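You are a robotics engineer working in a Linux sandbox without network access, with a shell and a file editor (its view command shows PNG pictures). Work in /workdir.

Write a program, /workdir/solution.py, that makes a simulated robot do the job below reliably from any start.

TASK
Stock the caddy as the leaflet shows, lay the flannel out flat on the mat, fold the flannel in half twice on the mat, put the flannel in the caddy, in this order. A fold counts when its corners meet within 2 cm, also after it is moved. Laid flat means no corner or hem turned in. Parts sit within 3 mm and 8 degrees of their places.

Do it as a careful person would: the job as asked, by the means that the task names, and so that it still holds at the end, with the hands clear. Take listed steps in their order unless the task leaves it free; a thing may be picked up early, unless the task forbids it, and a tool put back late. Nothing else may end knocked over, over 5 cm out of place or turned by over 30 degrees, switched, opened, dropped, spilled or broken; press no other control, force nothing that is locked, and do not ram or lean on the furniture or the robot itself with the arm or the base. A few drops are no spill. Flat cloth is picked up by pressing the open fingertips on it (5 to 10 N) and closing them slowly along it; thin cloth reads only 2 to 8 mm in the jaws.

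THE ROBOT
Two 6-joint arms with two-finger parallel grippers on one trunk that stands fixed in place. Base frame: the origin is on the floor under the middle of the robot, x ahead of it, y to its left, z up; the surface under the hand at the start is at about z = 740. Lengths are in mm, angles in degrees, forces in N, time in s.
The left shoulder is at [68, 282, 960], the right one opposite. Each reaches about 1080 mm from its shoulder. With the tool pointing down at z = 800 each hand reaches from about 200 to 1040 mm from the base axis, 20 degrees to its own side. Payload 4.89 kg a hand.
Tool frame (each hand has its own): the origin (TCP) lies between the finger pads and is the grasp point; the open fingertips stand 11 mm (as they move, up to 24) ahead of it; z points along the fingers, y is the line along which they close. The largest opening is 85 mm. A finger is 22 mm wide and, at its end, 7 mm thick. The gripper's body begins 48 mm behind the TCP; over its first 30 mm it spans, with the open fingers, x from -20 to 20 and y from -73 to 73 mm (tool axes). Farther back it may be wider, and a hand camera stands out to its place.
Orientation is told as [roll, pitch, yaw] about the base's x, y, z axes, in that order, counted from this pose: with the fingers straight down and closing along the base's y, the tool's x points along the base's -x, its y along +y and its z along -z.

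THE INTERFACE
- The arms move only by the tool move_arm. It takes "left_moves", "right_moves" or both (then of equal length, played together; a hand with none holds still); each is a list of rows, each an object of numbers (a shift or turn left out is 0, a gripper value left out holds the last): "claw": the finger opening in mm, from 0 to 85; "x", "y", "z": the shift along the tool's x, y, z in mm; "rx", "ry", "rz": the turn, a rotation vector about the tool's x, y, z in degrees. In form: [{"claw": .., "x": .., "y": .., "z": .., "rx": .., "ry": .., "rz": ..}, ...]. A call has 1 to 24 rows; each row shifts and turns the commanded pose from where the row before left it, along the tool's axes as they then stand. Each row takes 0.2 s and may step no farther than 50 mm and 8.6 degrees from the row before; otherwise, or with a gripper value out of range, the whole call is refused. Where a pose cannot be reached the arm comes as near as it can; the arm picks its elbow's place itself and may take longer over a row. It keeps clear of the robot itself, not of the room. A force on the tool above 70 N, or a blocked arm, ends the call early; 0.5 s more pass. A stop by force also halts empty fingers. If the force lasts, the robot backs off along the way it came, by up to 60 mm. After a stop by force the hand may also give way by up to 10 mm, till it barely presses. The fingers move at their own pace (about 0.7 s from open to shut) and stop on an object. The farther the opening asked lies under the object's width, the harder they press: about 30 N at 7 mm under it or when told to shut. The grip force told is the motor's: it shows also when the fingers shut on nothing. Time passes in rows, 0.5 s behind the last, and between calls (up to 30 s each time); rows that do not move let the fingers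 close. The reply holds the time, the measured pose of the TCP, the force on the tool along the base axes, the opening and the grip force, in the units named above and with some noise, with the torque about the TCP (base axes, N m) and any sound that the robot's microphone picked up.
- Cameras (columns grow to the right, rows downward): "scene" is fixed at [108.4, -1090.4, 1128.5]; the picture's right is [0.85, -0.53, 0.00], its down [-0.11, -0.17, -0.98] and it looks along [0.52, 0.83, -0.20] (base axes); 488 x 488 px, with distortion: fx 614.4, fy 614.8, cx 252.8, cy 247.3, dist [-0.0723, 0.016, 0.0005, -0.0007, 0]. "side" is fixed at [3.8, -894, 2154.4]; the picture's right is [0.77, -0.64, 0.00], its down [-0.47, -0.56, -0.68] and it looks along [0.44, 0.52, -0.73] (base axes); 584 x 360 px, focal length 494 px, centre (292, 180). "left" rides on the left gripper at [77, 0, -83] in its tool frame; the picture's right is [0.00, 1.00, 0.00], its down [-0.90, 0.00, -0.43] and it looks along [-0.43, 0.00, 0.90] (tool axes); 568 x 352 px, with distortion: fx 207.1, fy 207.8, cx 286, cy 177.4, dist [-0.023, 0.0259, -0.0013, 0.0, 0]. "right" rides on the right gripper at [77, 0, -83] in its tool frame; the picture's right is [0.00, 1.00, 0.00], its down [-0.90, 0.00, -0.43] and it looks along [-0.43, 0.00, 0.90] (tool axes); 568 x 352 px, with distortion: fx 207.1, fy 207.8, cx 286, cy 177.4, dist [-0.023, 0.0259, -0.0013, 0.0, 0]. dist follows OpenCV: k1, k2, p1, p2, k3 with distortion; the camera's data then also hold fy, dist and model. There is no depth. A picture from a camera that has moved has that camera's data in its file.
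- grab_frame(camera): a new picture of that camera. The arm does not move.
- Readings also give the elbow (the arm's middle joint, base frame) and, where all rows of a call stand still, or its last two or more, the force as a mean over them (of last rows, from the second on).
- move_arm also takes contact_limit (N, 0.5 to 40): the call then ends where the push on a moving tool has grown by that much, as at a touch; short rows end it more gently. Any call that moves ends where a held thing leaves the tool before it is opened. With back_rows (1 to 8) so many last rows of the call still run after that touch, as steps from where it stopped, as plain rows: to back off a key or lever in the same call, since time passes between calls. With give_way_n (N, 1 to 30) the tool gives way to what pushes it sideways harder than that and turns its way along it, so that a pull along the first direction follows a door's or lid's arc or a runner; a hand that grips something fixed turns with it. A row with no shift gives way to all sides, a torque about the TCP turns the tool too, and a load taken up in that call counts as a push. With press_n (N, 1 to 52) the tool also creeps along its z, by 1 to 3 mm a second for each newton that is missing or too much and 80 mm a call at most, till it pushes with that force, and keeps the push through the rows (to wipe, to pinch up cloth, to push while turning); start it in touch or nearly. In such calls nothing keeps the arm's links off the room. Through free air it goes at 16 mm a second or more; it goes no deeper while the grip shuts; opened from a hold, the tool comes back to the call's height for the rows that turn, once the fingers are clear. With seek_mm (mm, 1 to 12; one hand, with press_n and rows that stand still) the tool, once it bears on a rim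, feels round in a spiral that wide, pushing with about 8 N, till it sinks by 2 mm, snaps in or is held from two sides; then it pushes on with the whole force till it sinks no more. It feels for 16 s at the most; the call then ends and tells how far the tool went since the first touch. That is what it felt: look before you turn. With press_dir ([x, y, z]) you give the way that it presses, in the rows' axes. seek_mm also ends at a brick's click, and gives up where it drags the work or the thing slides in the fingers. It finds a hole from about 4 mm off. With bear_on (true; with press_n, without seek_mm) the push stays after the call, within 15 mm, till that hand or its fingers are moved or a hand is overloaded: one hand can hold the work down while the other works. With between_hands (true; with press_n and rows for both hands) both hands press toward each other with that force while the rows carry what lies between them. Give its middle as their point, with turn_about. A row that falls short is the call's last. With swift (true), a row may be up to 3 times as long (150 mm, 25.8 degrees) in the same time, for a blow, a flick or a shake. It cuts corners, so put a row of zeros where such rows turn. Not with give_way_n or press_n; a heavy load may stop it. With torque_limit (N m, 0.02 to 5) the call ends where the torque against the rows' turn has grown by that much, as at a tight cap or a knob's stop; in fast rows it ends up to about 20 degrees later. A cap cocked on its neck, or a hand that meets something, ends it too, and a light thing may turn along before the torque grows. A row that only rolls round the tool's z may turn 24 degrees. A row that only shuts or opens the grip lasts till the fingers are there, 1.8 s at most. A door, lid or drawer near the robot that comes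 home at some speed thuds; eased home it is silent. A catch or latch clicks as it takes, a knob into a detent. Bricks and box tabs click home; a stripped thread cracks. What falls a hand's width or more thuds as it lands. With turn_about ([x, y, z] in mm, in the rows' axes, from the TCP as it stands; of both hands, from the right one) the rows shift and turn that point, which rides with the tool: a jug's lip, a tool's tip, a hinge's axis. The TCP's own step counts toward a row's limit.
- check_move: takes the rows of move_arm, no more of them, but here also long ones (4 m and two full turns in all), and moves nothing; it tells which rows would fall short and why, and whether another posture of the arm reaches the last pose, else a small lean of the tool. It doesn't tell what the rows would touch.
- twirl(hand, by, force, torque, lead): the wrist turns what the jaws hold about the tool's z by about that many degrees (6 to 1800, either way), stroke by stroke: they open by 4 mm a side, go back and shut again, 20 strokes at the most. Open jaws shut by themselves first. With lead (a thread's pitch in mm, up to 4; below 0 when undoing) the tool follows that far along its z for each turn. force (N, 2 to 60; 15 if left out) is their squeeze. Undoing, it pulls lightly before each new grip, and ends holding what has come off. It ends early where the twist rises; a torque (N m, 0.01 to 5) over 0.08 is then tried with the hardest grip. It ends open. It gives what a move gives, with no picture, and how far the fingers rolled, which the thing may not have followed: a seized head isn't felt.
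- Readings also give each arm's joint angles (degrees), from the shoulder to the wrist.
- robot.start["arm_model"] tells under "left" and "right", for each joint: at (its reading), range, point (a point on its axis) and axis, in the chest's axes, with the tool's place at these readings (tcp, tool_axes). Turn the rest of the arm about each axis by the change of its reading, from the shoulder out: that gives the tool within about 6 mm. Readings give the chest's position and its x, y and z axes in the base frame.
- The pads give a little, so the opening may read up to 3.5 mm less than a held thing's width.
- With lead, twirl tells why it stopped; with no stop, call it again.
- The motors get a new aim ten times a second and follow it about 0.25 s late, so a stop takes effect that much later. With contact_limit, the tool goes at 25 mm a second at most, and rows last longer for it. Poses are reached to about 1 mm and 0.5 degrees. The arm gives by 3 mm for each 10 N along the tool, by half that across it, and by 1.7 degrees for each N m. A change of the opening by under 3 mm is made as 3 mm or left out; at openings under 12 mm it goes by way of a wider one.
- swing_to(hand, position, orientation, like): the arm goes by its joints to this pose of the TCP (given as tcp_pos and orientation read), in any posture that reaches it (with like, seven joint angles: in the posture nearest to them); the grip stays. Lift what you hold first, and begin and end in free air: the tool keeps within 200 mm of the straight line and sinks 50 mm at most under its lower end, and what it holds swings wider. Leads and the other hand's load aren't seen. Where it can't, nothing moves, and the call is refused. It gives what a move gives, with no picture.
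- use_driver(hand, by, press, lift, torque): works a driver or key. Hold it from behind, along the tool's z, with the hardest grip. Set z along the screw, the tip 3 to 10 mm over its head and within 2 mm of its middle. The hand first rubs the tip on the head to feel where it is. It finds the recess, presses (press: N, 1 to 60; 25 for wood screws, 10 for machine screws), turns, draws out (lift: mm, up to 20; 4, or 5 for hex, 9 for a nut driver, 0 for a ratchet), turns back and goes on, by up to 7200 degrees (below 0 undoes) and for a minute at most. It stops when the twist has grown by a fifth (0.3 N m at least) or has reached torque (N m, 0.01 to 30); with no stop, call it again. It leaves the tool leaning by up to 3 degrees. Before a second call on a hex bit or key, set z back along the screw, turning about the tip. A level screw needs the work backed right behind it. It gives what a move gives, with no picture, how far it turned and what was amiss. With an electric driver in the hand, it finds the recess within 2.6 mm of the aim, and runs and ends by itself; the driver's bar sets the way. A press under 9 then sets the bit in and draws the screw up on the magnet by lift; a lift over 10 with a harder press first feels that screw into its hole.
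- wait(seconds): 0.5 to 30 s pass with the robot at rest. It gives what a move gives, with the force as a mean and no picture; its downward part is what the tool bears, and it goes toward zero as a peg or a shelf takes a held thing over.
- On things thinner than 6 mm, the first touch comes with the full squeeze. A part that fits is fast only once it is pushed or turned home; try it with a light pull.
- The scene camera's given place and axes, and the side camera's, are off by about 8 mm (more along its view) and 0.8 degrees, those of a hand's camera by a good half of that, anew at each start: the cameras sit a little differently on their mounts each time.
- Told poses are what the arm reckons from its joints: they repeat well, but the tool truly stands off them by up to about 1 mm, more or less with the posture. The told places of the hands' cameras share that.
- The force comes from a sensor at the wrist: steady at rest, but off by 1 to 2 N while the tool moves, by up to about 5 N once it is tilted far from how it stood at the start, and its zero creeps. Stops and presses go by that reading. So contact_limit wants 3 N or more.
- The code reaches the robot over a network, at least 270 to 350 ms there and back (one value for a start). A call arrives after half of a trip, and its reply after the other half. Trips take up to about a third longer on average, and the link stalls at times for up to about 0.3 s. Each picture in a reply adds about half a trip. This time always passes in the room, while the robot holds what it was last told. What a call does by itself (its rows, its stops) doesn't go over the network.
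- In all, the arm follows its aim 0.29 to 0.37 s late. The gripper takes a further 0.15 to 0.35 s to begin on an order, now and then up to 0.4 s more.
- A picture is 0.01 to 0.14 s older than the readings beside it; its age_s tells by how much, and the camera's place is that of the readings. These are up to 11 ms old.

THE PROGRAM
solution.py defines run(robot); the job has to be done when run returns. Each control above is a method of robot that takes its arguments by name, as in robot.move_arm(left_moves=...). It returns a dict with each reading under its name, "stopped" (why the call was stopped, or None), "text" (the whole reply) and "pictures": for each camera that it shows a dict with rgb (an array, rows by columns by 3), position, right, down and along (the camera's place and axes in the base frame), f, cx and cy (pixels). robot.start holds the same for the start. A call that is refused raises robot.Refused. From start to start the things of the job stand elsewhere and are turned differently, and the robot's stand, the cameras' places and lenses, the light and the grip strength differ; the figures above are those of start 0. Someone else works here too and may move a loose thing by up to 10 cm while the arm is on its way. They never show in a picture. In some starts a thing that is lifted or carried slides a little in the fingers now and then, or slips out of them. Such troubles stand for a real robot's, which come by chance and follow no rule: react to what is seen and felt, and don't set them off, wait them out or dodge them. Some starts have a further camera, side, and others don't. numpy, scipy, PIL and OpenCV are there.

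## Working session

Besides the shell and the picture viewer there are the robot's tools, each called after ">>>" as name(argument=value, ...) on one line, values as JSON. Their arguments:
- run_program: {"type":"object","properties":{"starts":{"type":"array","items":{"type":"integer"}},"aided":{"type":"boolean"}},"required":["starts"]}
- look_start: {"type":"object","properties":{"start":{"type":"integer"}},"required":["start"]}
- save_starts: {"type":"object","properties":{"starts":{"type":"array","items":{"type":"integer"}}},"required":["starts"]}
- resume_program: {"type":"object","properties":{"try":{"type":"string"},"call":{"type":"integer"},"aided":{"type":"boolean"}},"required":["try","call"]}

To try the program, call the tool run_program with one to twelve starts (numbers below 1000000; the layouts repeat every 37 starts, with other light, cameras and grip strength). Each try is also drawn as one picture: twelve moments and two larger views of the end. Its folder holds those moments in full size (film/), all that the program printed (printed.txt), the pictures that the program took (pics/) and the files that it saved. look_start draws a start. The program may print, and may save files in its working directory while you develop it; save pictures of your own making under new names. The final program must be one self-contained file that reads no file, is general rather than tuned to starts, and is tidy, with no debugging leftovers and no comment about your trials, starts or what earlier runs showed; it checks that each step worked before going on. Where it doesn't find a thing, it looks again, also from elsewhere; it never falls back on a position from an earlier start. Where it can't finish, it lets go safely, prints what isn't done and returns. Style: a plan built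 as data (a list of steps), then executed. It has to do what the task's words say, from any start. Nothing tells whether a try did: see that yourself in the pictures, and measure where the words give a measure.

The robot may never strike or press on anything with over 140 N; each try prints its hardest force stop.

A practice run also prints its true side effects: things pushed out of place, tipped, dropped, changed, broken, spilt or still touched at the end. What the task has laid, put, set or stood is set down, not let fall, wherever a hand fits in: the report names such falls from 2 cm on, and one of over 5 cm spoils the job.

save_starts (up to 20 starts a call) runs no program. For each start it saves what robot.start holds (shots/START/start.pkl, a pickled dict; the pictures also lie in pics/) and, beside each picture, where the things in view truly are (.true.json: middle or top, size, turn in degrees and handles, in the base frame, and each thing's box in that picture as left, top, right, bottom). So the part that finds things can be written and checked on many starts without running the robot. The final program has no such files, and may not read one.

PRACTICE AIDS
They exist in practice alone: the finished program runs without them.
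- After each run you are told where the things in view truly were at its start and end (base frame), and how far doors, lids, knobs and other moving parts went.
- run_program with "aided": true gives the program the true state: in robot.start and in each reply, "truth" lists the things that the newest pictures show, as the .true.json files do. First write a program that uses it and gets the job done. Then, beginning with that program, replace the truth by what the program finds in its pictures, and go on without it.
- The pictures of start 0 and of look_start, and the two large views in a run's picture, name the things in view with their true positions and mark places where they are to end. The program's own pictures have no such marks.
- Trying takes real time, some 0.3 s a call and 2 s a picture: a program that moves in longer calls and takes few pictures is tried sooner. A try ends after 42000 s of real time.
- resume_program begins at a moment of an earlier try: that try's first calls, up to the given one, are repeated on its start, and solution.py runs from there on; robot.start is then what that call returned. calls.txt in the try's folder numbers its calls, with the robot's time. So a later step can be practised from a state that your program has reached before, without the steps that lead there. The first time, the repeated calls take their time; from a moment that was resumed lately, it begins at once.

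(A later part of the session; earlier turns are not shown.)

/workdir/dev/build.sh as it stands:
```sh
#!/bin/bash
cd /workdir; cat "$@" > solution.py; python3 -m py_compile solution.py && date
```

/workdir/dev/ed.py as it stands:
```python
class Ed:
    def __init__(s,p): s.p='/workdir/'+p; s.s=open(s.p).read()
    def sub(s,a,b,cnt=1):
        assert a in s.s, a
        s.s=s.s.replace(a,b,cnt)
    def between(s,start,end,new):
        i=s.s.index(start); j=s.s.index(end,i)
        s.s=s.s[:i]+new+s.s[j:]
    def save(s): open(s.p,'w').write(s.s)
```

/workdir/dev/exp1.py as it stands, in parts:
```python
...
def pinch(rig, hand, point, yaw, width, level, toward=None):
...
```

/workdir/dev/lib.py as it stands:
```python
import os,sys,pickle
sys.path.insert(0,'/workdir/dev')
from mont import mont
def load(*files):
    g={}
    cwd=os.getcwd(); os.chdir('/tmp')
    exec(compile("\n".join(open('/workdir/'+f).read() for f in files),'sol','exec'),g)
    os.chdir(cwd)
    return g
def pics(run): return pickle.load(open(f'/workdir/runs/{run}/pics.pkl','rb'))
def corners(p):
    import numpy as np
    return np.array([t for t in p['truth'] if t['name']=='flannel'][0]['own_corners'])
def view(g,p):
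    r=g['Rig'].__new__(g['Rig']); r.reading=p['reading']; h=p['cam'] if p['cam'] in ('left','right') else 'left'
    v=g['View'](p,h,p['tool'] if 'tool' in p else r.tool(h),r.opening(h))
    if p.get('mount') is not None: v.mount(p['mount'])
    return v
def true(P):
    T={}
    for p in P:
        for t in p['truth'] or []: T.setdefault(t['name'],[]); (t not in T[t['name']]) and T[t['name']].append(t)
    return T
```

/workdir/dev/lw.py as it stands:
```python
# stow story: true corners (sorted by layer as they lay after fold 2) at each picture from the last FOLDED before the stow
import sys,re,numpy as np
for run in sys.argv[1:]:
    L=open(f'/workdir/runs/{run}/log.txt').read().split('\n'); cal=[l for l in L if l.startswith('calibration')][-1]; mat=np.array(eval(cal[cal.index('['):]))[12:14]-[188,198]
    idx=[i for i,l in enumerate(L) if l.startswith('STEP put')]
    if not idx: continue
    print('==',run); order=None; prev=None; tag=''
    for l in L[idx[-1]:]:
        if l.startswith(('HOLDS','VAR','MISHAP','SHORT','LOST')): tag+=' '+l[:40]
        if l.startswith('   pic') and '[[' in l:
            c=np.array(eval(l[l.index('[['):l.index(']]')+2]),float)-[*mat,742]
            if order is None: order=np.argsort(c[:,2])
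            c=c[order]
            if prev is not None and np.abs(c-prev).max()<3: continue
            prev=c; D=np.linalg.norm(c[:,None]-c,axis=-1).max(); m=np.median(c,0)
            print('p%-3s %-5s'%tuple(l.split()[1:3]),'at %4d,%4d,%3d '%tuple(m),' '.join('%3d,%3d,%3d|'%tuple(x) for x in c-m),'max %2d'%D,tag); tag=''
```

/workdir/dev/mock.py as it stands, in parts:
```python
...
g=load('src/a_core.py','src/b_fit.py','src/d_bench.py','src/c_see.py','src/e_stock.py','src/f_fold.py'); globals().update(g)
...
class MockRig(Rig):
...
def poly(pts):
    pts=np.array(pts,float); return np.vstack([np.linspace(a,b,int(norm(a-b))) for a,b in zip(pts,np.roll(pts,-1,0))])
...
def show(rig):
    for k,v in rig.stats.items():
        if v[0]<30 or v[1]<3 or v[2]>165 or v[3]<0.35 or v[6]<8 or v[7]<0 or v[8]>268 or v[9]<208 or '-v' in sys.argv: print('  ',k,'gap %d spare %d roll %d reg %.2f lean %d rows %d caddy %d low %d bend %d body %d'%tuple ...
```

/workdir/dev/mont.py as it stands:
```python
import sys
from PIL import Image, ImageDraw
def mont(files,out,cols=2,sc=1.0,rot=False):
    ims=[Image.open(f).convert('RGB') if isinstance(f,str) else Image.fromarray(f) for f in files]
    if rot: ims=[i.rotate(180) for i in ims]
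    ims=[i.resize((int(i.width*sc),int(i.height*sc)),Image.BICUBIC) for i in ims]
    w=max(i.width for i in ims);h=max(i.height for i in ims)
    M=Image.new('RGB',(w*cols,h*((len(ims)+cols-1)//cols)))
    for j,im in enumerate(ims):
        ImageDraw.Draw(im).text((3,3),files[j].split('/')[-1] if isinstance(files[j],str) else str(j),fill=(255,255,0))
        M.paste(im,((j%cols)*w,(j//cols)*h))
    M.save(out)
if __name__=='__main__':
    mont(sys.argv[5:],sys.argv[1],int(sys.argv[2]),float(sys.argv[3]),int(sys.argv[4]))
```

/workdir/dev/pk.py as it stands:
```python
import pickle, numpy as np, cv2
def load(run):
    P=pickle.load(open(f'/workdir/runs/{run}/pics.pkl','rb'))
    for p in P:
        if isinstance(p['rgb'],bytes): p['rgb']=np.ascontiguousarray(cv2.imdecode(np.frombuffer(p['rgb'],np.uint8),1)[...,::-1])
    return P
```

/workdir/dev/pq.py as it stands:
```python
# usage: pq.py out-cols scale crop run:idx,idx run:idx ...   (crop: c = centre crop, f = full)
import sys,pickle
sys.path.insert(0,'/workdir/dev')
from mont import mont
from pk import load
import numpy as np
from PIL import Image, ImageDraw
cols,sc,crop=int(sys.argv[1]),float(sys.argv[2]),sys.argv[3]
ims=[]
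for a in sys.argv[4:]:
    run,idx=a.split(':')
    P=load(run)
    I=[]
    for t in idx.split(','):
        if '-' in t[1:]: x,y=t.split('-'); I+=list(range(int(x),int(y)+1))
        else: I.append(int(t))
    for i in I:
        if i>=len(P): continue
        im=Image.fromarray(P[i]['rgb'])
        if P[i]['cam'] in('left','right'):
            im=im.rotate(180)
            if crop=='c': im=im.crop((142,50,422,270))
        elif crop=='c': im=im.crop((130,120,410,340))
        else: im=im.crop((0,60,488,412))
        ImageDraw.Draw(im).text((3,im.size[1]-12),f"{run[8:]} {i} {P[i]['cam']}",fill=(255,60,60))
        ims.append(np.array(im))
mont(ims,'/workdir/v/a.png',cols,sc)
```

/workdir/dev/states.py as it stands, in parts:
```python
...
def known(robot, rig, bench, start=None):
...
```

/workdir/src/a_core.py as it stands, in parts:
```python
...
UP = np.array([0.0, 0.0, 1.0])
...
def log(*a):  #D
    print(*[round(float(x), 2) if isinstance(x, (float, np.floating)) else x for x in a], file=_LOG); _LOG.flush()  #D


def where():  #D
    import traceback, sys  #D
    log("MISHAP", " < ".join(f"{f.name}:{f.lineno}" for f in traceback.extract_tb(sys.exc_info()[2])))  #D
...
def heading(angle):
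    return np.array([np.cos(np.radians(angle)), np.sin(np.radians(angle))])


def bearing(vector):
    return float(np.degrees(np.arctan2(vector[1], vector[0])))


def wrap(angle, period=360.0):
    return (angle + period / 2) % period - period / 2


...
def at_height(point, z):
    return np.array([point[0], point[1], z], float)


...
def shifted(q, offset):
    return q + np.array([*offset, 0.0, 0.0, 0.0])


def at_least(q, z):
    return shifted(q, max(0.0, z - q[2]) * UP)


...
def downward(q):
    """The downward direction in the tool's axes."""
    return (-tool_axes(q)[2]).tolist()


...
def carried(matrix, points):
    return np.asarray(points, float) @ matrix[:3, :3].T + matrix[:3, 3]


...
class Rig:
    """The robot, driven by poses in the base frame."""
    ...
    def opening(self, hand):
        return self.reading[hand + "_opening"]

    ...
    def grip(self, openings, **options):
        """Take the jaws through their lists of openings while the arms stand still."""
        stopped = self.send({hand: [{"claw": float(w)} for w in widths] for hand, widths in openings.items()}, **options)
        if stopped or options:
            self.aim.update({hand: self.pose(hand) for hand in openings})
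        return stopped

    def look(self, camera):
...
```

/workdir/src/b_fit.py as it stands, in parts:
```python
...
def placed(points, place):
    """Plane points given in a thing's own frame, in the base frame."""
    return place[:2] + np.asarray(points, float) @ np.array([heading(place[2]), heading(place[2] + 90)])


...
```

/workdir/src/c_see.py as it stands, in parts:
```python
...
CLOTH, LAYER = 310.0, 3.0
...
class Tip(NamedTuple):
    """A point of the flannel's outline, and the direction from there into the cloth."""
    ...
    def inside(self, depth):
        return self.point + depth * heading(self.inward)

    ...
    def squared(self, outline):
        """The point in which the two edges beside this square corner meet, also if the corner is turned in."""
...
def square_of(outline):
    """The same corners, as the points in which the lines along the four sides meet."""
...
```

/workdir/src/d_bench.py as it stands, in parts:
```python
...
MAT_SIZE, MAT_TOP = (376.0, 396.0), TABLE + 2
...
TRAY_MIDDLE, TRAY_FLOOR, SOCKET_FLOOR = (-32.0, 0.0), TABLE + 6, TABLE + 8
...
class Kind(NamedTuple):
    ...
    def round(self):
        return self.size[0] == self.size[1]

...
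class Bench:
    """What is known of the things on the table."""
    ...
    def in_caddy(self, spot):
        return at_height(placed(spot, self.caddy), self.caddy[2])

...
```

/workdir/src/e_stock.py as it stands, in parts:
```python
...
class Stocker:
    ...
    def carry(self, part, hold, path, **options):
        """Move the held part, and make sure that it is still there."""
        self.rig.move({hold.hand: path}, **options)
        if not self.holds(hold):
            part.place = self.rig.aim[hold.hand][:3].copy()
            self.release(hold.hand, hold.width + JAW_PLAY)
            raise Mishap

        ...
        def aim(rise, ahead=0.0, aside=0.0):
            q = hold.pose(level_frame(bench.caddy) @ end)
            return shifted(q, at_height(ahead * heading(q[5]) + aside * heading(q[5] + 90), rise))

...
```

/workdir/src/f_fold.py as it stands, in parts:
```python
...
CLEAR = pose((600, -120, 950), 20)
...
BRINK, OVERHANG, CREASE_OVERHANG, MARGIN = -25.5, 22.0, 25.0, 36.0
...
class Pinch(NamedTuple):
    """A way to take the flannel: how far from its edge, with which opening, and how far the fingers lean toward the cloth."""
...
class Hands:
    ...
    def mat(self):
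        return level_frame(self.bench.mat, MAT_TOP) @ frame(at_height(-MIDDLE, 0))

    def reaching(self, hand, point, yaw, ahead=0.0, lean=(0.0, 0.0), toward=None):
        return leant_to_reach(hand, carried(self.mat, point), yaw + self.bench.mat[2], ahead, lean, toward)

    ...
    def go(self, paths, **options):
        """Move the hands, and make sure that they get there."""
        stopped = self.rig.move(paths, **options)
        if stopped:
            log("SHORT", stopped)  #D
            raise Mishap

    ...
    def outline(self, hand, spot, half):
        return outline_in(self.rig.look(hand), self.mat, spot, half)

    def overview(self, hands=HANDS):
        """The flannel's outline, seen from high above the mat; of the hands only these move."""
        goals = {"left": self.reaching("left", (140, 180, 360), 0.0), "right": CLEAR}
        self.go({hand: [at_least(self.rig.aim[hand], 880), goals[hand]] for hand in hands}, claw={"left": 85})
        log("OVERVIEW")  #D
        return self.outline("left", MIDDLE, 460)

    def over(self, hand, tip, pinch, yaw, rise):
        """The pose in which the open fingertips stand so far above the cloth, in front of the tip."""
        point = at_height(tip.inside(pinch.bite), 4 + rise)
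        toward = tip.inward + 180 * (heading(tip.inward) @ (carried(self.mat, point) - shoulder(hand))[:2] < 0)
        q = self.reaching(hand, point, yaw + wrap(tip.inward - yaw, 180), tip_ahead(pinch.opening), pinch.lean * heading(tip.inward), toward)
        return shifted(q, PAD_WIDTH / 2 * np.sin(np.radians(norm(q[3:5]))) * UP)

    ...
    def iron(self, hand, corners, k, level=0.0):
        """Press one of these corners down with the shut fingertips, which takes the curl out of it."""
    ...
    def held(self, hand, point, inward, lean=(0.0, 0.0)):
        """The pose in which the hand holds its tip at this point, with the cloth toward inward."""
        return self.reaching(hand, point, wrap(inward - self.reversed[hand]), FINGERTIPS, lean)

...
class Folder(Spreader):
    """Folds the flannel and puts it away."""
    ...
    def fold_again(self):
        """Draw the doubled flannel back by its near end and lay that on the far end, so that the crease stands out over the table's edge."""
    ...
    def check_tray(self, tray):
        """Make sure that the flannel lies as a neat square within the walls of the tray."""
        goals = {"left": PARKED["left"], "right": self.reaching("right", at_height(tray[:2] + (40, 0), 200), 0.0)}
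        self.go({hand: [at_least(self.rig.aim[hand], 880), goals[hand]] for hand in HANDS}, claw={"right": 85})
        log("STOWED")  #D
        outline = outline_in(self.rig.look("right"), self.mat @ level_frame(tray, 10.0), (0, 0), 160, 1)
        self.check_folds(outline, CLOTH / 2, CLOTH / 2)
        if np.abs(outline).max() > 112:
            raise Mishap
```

```bash
cd /workdir; cp src/f_fold.py dev/f_fold_v15.txt; cp solution.py dev/sol_053.txt; cat > dev/exp20.py <<'EOF'

CREASE_OVERHANG = -32.0
STACK_PINCH = Pinch(20.0, 70.0)


def pinch_stack(self, hand, tip, pinch, force=5.0):
    rig = self.rig
    self.go({hand: [at_least(rig.aim[hand], 880), self.over(hand, tip, pinch, 0.0, 130), self.over(hand, tip, pinch, 0.0, 75)]}, claw={hand: pinch.opening})
    tip = tip._replace(point=tip.squared(self.outline(hand, tip.point, 90)))
    log("STACK", tip)
    self.go({hand: [self.over(hand, tip, pinch, 0.0, rise) for rise in (45, 15, -2)]})
    rig.grip({hand: pinch.opening * np.array([1, 1, 1, 0.8, 0.6, 0.4, 0.2, 0, 0, 0])}, press_n=force, press_dir=downward(rig.aim[hand]))
    log("HOLDS", hand, rig.opening(hand))
    self.reversed[hand] = 180.0 * (abs(wrap(tip.inward - rig.aim[hand][5])) > 90)
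    rig.look(hand)
    rig.look("scene")
    return tip


def stow(self):
    rig, hand = self.rig, "right"
    tray = self.bench.in_caddy(TRAY_MIDDLE)
    tray = at_height(carried(np.linalg.inv(self.mat), at_height(tray, MAT_TOP)), tray[2] - self.bench.mat[2])
    watch = self.reaching("left", (110, 290, 150), -90.0, lean=(0, -25))
    self.go({"left": [at_least(rig.aim["left"], 900), watch]}, claw={"left": 85})
    tip = pinch_stack(self, hand, Tip(self.corners[1], bearing(self.corners[3] - self.corners[1])), STACK_PINCH)
    rig.look("left")
    for depth, rise in ((25, 50), (60, 140), (90, 230)):
        self.carry({hand: [self.held(hand, at_height(tip.inside(depth), rise), 135)]}, step=25)
        log("HOLDS", rig.opening(hand))
        rig.look("left")
    rig.look("scene")

    def at(s, rise):
        return self.held(hand, at_height(tray[:2] + s * heading(-45), rise), 135)

    self.go({"left": [self.reaching("left", (110, 130, 150), -90.0, lean=(0, -25))], hand: [at(-135, 240)]})
    for stations in (((-135, 215), (-120, 190), (-70, 160)), ((10, 92),), ((60, 44), (92, 12))):
        self.carry({hand: [at(*station) for station in stations]}, step=20)
        rig.look("left")
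    rig.grip({hand: [55]})
    self.go({hand: [shifted(rig.aim[hand], 80 * UP)]}, step=25)
    rig.look(hand)
    rig.look("left")
    self.check_tray(tray)
    self.iron("right", np.array([placed(corner, tray) for corner in self.corners]), 1, TRAY_FLOOR - MAT_TOP + 2 * LAYER)
    self.check_tray(tray)


def run(robot):
    rig, bench = Rig(robot), Bench()
    folder = Folder(rig, bench)
    try:
        known(robot, rig, bench, 8)
        folder.corners = square_of(folder.overview())
        folder.fold_again()
        log("STEP put")
        rig.look("left")
        stow(folder)
    except (Mishap, Failed, robot.Refused):
        where()
        log(__import__("sys").exc_info()[1])
        rig.look("scene")
    finally:
        pickle.dump(_PICS, open("pics.pkl", "wb"))
EOF
cat > dev/xb.sh <<'EOF'
#!/bin/bash
cd /workdir; dev/build.sh src/a_core.py src/b_fit.py src/d_bench.py src/c_see.py src/e_stock.py src/f_fold.py dev/states.py "$@"
EOF
chmod +x dev/xb.sh; dev/xb.sh dev/exp20.py; cat dev/mock.py
```

```text
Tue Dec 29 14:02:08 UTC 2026
# kinematic dry run of the cloth motions
from lib import *
import numpy as np, traceback
g=load('src/a_core.py','src/b_fit.py','src/d_bench.py','src/c_see.py','src/e_stock.py','src/f_fold.py'); globals().update(g)
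g['log']=lambda *a: None
def bend(p):
    a=at_height(heading(p.azimuth),0); f=p.forearm_end-p.elbow; l=p.wrist-p.inner_wrist
    return np.degrees(np.arctan2(f@a,f[2]))%360+np.degrees(np.arctan2(l[2],l@a))
def balls(hand,q,opening):
    p=Posture(hand,q); A=tool_axes(q); out=[]
    def seg(a,b,r,n=8): out.extend([(*x,r) for x in np.linspace(a,b,n)])
    normal=at_height(heading(p.azimuth+90),0)*SIDE[hand]
    seg(shoulder(hand)-138*normal,p.elbow-138*normal,58,14); seg(p.elbow-138*normal,p.elbow,60,4); seg(p.elbow,p.forearm_end,45,14)
    seg(p.forearm_end+30*normal,p.inner_wrist,45,5); seg(p.inner_wrist,p.wrist,45,5); seg(p.wrist-30*A[:,2],q[:3]-100*A[:,2],44,6)
    seg(q[:3]+A@[84,-15,-90],q[:3]+A@[84,15,-90],26,2)
    for s in (1,-1): seg(q[:3]+A@[0,s*(opening/2+3),15],q[:3]+A@[0,s*(opening/4+32),-62],17,5)
    return np.array(out)
class MockRig(Rig):
    def __init__(s):
        s.q={'left':pose((695,324,985)),'right':pose((628,-202,984))}; s.o=dict(left=85.,right=85.); s.aim=dict(s.q); s.reading={'t':0}; s.stats={}; s.robot=s
    def pose(s,hand,tool=None): return s.q[hand]
    def opening(s,h): return max(s.o[h],2.5)
    def force(s,h): return np.zeros(3)
    def look(s,c): return None
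    def wait(s,seconds): pass
    def send(s,rows,**o):
        where='<'.join(f.name for f in traceback.extract_stack()[::-1] if f.filename=='sol' and f.name not in('move','go','carry','follow','grip'))
        n=len(list(rows.values())[0]); assert n<=24
        for k in range(n):
            for h,R in rows.items():
                r=R[k]; d=np.array([r.get(a,0) for a in 'xyz']); w=np.array([r.get(a,0) for a in('rx','ry','rz')])
                assert norm(d)<=50*(3 if o.get("swift") else 1) and norm(w)<=8.6*(3 if o.get("swift") else 1),(where,d,w)
                A=tool_axes(s.q[h]); q=pose_of(frame(s.q[h][:3]+A@d,A@Rotation.from_rotvec(w,degrees=True).as_matrix()))
                q[5]+=360*np.round((s.q[h][5]-q[5])/360); s.q[h]=q; s.o[h]=r.get('claw',s.o[h])
            a,b=(balls(h,s.q[h],s.o[h]) for h in HANDS)
            gap=(norm(a[:,None,:3]-b[:,:3])-a[:,None,3]-b[:,3]).min()
            P=[Posture(h,s.q[h]) for h in HANDS]
            st=s.stats.setdefault(where,[1e9,1e9,0,1e9,0,0,1e9,1e9,0,1e9]); st[9]=min(st[9],*[norm((p.forearm_end-shoulder(h))[:2]) for p,h in zip(P,HANDS)]); st[8]=max(st[8],*map(bend,P)); pts=np.vstack([carried(frame(s.q[h][:3],tool_axes(s.q[h])),hand_points(s.o[h],0)) for h in HANDS]+[p.underside() for p in P]); st[6]=min(st[6],*[np.maximum(k.gap(pts),pts[:,2]-k.top).min() for k in BLOCKS]); st[7]=min(st[7],np.maximum(pts[:,2]-742,BLOCKS[0].place[0]+32+20-188-25.5-pts[:,0]).min()); st[0]=min(st[0],gap); st[1]=min(st[1],*[p.spare for p in P]); st[2]=max(st[2],*[abs(p.roll) for p in P]); st[3]=min(st[3],*[p.regular for p in P]); st[4]=max(st[4],*[norm(s.q[h][3:5]) for h in HANDS]); st[5]+=1
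        s.reading['t']+=0.2*n+0.9
def poly(pts):
    pts=np.array(pts,float); return np.vstack([np.linspace(a,b,int(norm(a-b))) for a,b in zip(pts,np.roll(pts,-1,0))])
class B: pass
BLOCKS=[]
def bench(cx,cy):
    b=Bench(); b.caddy=np.array([cx,cy,0.]); b.mat=np.array([cx+20,cy+345,0.])
    BLOCKS[:]=[Block(np.array([cx+x,cy+y,0.]),np.array(sz,float),top,1.0) for x,y,sz,top in [(-32,113.5,(236,9),771),(-32,-113.5,(236,9),771),(-145.5,0,(9,236),771),(114,0,(72,236),771),(118,0,(36,210),812),(350,0,(60,320),1000)]]
    return b
def show(rig):
    for k,v in rig.stats.items():
        if v[0]<30 or v[1]<3 or v[2]>165 or v[3]<0.35 or v[6]<8 or v[7]<0 or v[8]>268 or v[9]<208 or '-v' in sys.argv: print('  ',k,'gap %d spare %d roll %d reg %.2f lean %d rows %d caddy %d low %d bend %d body %d'%tuple(v))
```

```bash
cd /workdir/dev; cat > t73.py <<'EOF'
from mock import *
exec(compile(open('/workdir/dev/'+sys.argv[1]).read(),'sol','exec'),g)
g['where']=lambda: print(traceback.format_exc())
Tip.refound=lambda s,o: s; Tip.squared=lambda s,o: s.point
R=lambda x,y,a,b: poly([(x,y),(x+a,y),(x+a,y+b),(x,y+b)])
g['outline_in']=lambda *a: R(-80,-80,160,160)
for cxy in [(813,60),(763,-140),(813,-90)]:
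    rig=MockRig(); b=bench(*cxy); f=Folder(rig,b)
    outs=[]; last=[None]
    def outline(h,s,half):
        if half==460: last[0]=outs.pop(0); return last[0]
        if half==230: return last[0]
        if half==110: return R(s[0],s[1],10,10)
        return R(-45.5,35,310,310)
    f.outline=outline
    rig.q['left']=f.reaching("left",(140,180,360),0.0); rig.q['right']=CLEAR.copy(); rig.aim=dict(rig.q)
    outs[:]=[R(-49,52,310,158),R(BRINK-g['CREASE_OVERHANG'],55,158,158)]
    print(cxy); f.corners=square_of(f.overview()); f.fold_again(); g['stow'](f)
    show(rig)
    print('   t',round(rig.reading['t']))
EOF
python t73.py exp20.py
```

```text
(813, 60)
   lay_on<fold_again gap 68 spare -85 roll 77 reg 0.78 lean 39 rows 6 caddy 16 low 15 bend 111 body 615
   release_hem<lay_on<fold_again gap 68 spare -104 roll 77 reg 0.78 lean 39 rows 9 caddy 16 low 11 bend 116 body 595
   stow gap 37 spare -101 roll 117 reg 0.46 lean 62 rows 59 caddy 9 low -35 bend 122 body 503
   pinch_stack<stow gap 30 spare -114 roll 117 reg 0.38 lean 67 rows 32 caddy 59 low -50 bend 118 body 503
   t 83
(763, -140)
   pinch_stack<stow gap 106 spare 61 roll 101 reg 0.91 lean 25 rows 24 caddy 36 low -6 bend 118 body 503
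   t 80
(813, -90)
   pinch_stack<stow gap 81 spare 9 roll 104 reg 0.85 lean 32 rows 28 caddy 37 low -6 bend 116 body 503
   t 81
```

```bash
cd /workdir/dev; python - <<'EOF'
from ed import Ed
e=Ed('/workdir/dev/exp20.py')
e.sub('CREASE_OVERHANG = -32.0\n','')
e.sub('Pinch(20.0, 70.0)','Pinch(18.0, 70.0, -15.0)')
e.sub('self.rig, "right"','self.rig, "left"')
e.sub('''    watch = self.reaching("left", (110, 290, 150), -90.0, lean=(0, -25))
    self.go({"left": [at_least(rig.aim["left"], 900), watch]}, claw={"left": 85})
''','''    watch = self.reaching("right", (20, -90, 110), 50.0, lean=(18, 24))
    self.go({"right": [at_least(rig.aim["right"], 900), watch]}, claw={"right": 85})
''')
s=e.text if hasattr(e,'text') else None
e.save()
t=open('/workdir/dev/exp20.py').read()
a=t.index('def stow'); b=t.index('def run')
body=t[a:b].replace('rig.look("left")','rig.look("right")')
body=body.replace('''self.go({"left": [self.reaching("left", (110, 130, 150), -90.0, lean=(0, -25))], hand: [at(-135, 240)]})''','''self.go({"right": [self.reaching("right", (-40, -290, 110), 40.0, lean=(26, 22))]})
    self.go({hand: [at(-135, 240)]})''')
body=body.replace('rise), 135)\n\n','rise), 135, 15 * heading(-45))\n\n').replace('rise), 135)]}','rise), 135, 25 * heading(-45))]}')
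open('/workdir/dev/exp20.py','w').write(t[:a]+body+t[b:])
EOF
python t73.py exp20.py -v | grep -v fold_again; ./xb.sh dev/exp20.py
```

```text
(813, 60)
   overview gap 417 spare 93 roll 8 reg 1.00 lean 0 rows 2 caddy 168 low 197 bend 115 body 503
   stow gap 37 spare -101 roll 117 reg 0.46 lean 62 rows 59 caddy 9 low -35 bend 122 body 503
   pinch_stack<stow gap 30 spare -114 roll 117 reg 0.38 lean 67 rows 32 caddy 59 low -50 bend 118 body 503
   check_tray<stow gap 238 spare 14 roll 103 reg 0.91 lean 24 rows 22 caddy 34 low 104 bend 113 body 467
   iron<stow gap 325 spare 14 roll 64 reg 1.00 lean 3 rows 18 caddy 19 low 16 bend 109 body 467
   t 83
(763, -140)
   overview gap 225 spare 103 roll 8 reg 1.00 lean 0 rows 2 caddy 168 low 197 bend 115 body 503
   stow gap 98 spare 38 roll 101 reg 0.91 lean 25 rows 50 caddy 9 low 12 bend 124 body 503
   pinch_stack<stow gap 106 spare 61 roll 101 reg 0.91 lean 25 rows 24 caddy 36 low -6 bend 118 body 503
   check_tray<stow gap 238 spare 127 roll 85 reg 0.91 lean 25 rows 22 caddy 34 low 104 bend 124 body 467
   iron<stow gap 441 spare 127 roll 51 reg 1.00 lean 0 rows 18 caddy 19 low 17 bend 121 body 467
   t 80
(813, -90)
   overview gap 285 spare 74 roll 3 reg 1.00 lean 0 rows 2 caddy 168 low 197 bend 115 body 503
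   stow gap 103 spare 11 roll 104 reg 0.91 lean 25 rows 49 caddy 9 low 11 bend 118 body 503
   pinch_stack<stow gap 81 spare 9 roll 104 reg 0.85 lean 32 rows 28 caddy 37 low -6 bend 116 body 503
   check_tray<stow gap 238 spare 64 roll 90 reg 0.91 lean 25 rows 22 caddy 34 low 104 bend 118 body 467
   iron<stow gap 427 spare 64 roll 54 reg 1.00 lean 0 rows 18 caddy 19 low 16 bend 113 body 467
   t 81
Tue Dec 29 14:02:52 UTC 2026Traceback (most recent call last):
  File "<stdin>", line 2, in <module>
  File "/workdir/dev/ed.py", line 2, in __init__
    def __init__(s,p): s.p='/workdir/'+p; s.s=open(s.p).read()
                                              ~~~~^^^^^
FileNotFoundError: [Errno 2] No such file or directory: '/workdir//workdir/dev/exp20.py'
```

```bash
cd /workdir/dev; python - <<'EOF'
from ed import Ed
e=Ed('dev/exp20.py')
e.sub('CREASE_OVERHANG = -32.0\n','CREASE_OVERHANG = 20.0\n')
e.sub('Pinch(20.0, 70.0)','Pinch(18.0, 70.0, -15.0)')
e.sub('self.rig, "right"','self.rig, "left"')
e.sub('''    watch = self.reaching("left", (110, 290, 150), -90.0, lean=(0, -25))
    self.go({"left": [at_least(rig.aim["left"], 900), watch]}, claw={"left": 85})
''','''    watch = self.reaching("right", (0, -110, 120), 50.0, lean=(20, 26))
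    self.go({"right": [at_least(rig.aim["right"], 900), watch]}, claw={"right": 85})
''')
e.save()
t=open('/workdir/dev/exp20.py').read()
a=t.index('def stow'); b=t.index('def run')
body=t[a:b].replace('rig.look("left")','rig.look("right")')
body=body.replace('''self.go({"left": [self.reaching("left", (110, 130, 150), -90.0, lean=(0, -25))], hand: [at(-135, 240)]})''','''self.go({"right": [self.reaching("right", (-50, -320, 110), 40.0, lean=(26, 22))]})
    self.go({hand: [at(-135, 240)]})''')
body=body.replace('rise), 135)\n\n','rise), 135, 15 * heading(-45))\n\n').replace('rise), 135)]}','rise), 135, 25 * heading(-45))]}')
open('/workdir/dev/exp20.py','w').write(t[:a]+body+t[b:])
EOF
python t73.py exp20.py -v | grep -v "<fold_again"; ./xb.sh dev/exp20.py
```

```text
(813, 60)
   overview gap 417 spare 93 roll 8 reg 1.00 lean 0 rows 2 caddy 168 low 197 bend 115 body 503
   fold_again gap 68 spare 86 roll 62 reg 0.75 lean 52 rows 11 caddy 62 low 57 bend 201 body 285
   stow gap 131 spare 89 roll 54 reg 0.93 lean 34 rows 53 caddy 11 low 9 bend 180 body 379
   pinch_stack<stow gap 112 spare 203 roll 47 reg 0.97 lean 32 rows 19 caddy 44 low -6 bend 164 body 532
   check_tray<stow gap 144 spare 14 roll 63 reg 0.96 lean 34 rows 21 caddy 34 low 104 bend 176 body 379
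   iron<stow gap 332 spare 14 roll 64 reg 1.00 lean 4 rows 18 caddy 19 low 17 bend 109 body 467
   t 80
(763, -140)
   overview gap 225 spare 103 roll 8 reg 1.00 lean 0 rows 2 caddy 168 low 197 bend 115 body 503
   fold_again gap 68 spare 69 roll 89 reg 0.92 lean 52 rows 11 caddy 62 low 57 bend 222 body 265
   stow gap 118 spare 19 roll 52 reg 0.88 lean 34 rows 53 caddy 11 low 9 bend 175 body 263
   pinch_stack<stow gap 112 spare 180 roll 35 reg 0.93 lean 32 rows 19 caddy 44 low -6 bend 171 body 393
   check_tray<stow gap 183 spare 16 roll 52 reg 0.88 lean 34 rows 25 caddy 34 low 104 bend 168 body 263
   iron<stow gap 441 spare 127 roll 51 reg 1.00 lean 0 rows 18 caddy 19 low 17 bend 121 body 467
   t 81
(813, -90)
   overview gap 285 spare 74 roll 3 reg 1.00 lean 0 rows 2 caddy 168 low 197 bend 115 body 503
   fold_again gap 68 spare 102 roll 83 reg 0.88 lean 52 rows 11 caddy 62 low 57 bend 215 body 298
   stow gap 131 spare 10 roll 43 reg 0.91 lean 34 rows 53 caddy 11 low 9 bend 176 body 324
   pinch_stack<stow gap 112 spare 157 roll 34 reg 0.94 lean 32 rows 19 caddy 44 low -6 bend 167 body 464
   check_tray<stow gap 175 spare 7 roll 53 reg 0.91 lean 34 rows 24 caddy 34 low 104 bend 171 body 324
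   iron<stow gap 427 spare 64 roll 54 reg 1.00 lean 0 rows 18 caddy 19 low 17 bend 113 body 467
   t 81
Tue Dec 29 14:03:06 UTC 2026
```

>>> resume_program(try="043_start8", call=124, aided=true)

```text
start 8: the program ran to its end; ended at 399 s after 67 calls; force stops 0; side effects: none; picture: runs/054_start8/film.png
truly, at the start (base frame, mm): red compound stick middle [827.0, -92.0, 771.0], turned -80.0 degrees; green compound stick middle [737.0, -181.0, 771.0], turned -111.0 degrees; white compound stick middle [885.0, -123.0, 771.0], turned 94.0 degrees; felt drum middle [794.0, -160.0, 754.0], turned 139.0 degrees; felt drum middle [881.0, -254.0, 754.0], turned 50.0 degrees; polish pot middle [786.0, -233.0, 764.0], turned -90.0 degrees; flannel middle [879.0, 391.0, 764.0], its own corners [[884.0, 495.0, 754.0], [864.0, 398.0, 743.0], [881.0, 261.0, 743.0], [936.0, 411.0, 743.0]], 18% lying open; mat top [833.0, 405.0, 742.0], turned -90.0 degrees; caddy top [781.0, 60.0, 746.0], turned -90.0 degrees; polishing caddy middle [813.0, 60.0, 764.0], turned -90.0 degrees
truly, at the end (base frame, mm): red compound stick middle [827.0, -92.0, 771.0], turned -80.0 degrees; green compound stick middle [737.0, -181.0, 771.0], turned -111.0 degrees; white compound stick middle [885.0, -123.0, 771.0], turned 94.0 degrees; felt drum middle [794.0, -160.0, 754.0], turned 139.0 degrees; felt drum middle [881.0, -254.0, 754.0], turned 50.0 degrees; polish pot middle [786.0, -233.0, 764.0], turned -90.0 degrees; flannel middle [777.0, 70.0, 751.0], its own corners [[845.0, -11.0, 755.0], [849.0, -12.0, 747.0], [851.0, -3.0, 753.0], [851.0, -6.0, 755.0]], 25% lying open; mat top [833.0, 405.0, 742.0], turned -90.0 degrees; caddy top [781.0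, 60.0, 746.0], turned -90.0 degrees; polishing caddy middle [813.0, 60.0, 764.0], turned -90.0 degrees; caddy leaflet middle [1186.0, 94.0, 873.0], turned -87.0 degrees
```

```bash
cd /workdir; python dev/lw.py 054_start8; grep "HOLDS\|FOLDED\|STACK\|MISHAP\|pic" runs/054_start8/log.txt | cut -c1-150 | tail -32; awk '/^   t /{w+=$4} END{print w}' runs/054_start8/log.txt
```

```text
== 054_start8
p10  left  at  110,  38,  6    0, -3, -5|   0,  3, -2|  -4, -5,  2|   3,  3,  2| max 11 
p12  left  at  103,  41, 12    3, -2, -4|   0,  2, -2|   0, -1,  5|   0,  1,  2| max  9  HOLDS left 3.7
p15  right at   96,  50, 56    5, -3, -3|   0,  0, -2|   0,  0,  5|   0,  0,  2| max  9  HOLDS 3.7
p16  right at   73,  76,145    4, -2, -2|   0,  1, -2|   0,  0,  5|   0,  0,  2| max  8  HOLDS 3.7
p17  right at   52,  98,235    5, -3, -2|   0,  1, -2|   0, -1,  5|   0,  1,  2| max  9  HOLDS 3.7
p19  right at   86, -95,167    3, -2, -4|  -1,  1, -2|   0,  0,  4|   0,  0,  2| max  8 
p20  right at  142,-152, 99    3, -2, -4|   0,  1, -2|   0, -1,  5|   0,  1,  2| max  9 
p21  right at  199,-210, 19    4, -2, -4|   0,  1, -2|   0,  0,  5|   0,  0,  2| max 10 
p22  left  at  205,-213, 14    0, -3, -8|   0,  5, -1|  -5, -1,  3|   0,  1,  1| max 13 
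p25  right at  205,-214, 12   -1, -3, -7|   1,  5, -1|  -5, -2,  1|   1,  2,  1| max 11 
   pic 2 left [[599, 256, 758], [909, 245, 743], [908, 250, 748], [597, 262, 761]] 761.0 0.5
   pic 3 right [[599, 256, 758], [909, 245, 743], [908, 250, 748], [597, 262, 761]] 761.0 0.5
   pic 4 right [[700, 256, 827], [754, 243, 743], [753, 248, 749], [701, 262, 828]] 828.0 0.27
   pic 5 left [[700, 256, 827], [754, 243, 743], [753, 248, 749], [701, 262, 828]] 828.0 0.27
   pic 6 left [[733, 243, 783], [755, 243, 743], [754, 248, 749], [734, 250, 784]] 784.0 0.26
   pic 7 right [[733, 243, 783], [755, 243, 743], [754, 248, 749], [734, 250, 784]] 784.0 0.26
   pic 8 left [[751, 241, 750], [755, 243, 743], [754, 248, 747], [757, 248, 751]] 765.0 0.26
FOLDED [165.8 165.9 158.1 160.7] [9.5 9.5 2.7 3.8] [[-49.0, 40.0], [116.0, 30.0], [116.0, 195.0], [-42.0, 201.0]]
   pic 9 left [[750, 240, 750], [755, 242, 743], [754, 248, 746], [758, 248, 750]] 765.0 0.26
   pic 10 left [[750, 240, 750], [755, 242, 743], [754, 248, 746], [758, 248, 750]] 765.0 0.26
   pic 11 left [[750, 240, 750], [755, 242, 743], [754, 248, 746], [758, 248, 750]] 765.0 0.26
STACK Tip(point=array([116.5,  29.9]), inward=132.71412577219792)
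HOLDS left 3.7
   pic 12 left [[748, 247, 759], [751, 246, 750], [747, 250, 752], [747, 249, 756]] 767.0 0.24
   pic 13 scene [[748, 247, 759], [751, 246, 750], [747, 250, 752], [747, 249, 756]] 767.0 0.24
   pic 14 right [[748, 247, 759], [751, 246, 750], [747, 250, 752], [747, 249, 756]] 767.0 0.24
HOLDS 3.7
   pic 15 right [[741, 256, 803], [746, 253, 795], [741, 257, 796], [741, 257, 800]] 803.0 0.23
HOLDS 3.7
   pic 16 right [[718, 282, 892], [722, 280, 885], [717, 284, 885], [717, 283, 889]] 892.0 0.15
HOLDS 3.7
   pic 17 right [[697, 304, 983], [702, 302, 975], [697, 306, 975], [697, 306, 980]] 983.0 0.11
   pic 18 scene [[697, 304, 983], [702, 302, 975], [697, 306, 975], [697, 306, 980]] 983.0 0.11
   pic 19 right [[731, 110, 913], [734, 108, 905], [729, 112, 907], [730, 111, 911]] 917.0 0.13
   pic 20 right [[787, 53, 846], [790, 52, 837], [786, 55, 839], [786, 55, 843]] 850.0 0.17
   pic 21 right [[844, -5, 766], [848, -7, 757], [843, -3, 759], [843, -4, 763]] 773.0 0.24
   pic 22 left [[844, -9, 760], [850, -11, 748], [850, -2, 755], [849, -6, 758]] 769.0 0.25
   pic 23 right [[844, -9, 760], [850, -11, 748], [850, -2, 755], [849, -6, 758]] 769.0 0.25
   pic 24 right [[844, -9, 760], [850, -11, 748], [850, -2, 755], [849, -6, 758]] 769.0 0.25
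FOLDED [150.8 152.  160.2 164.5] [3.4 2.9 6.6 6.6] [[-84.0, -68.0], [67.0, -68.0], [76.0, 84.0], [-84.0, 96.0]]
   pic 25 right [[845, -11, 755], [849, -12, 747], [851, -3, 753], [851, -6, 755]] 769.0 0.25
FOLDED [154.4 153.6 157.6 163.8] [4.1 4.  5.2 5.2] [[-86.0, -68.0], [68.0, -69.0], [75.0, 84.0], [-82.0, 96.0]]
688
```

```bash
cd /workdir/dev; python pq.py 4 1.1 c 054_start8:10-25
```

```text
(no output)
```

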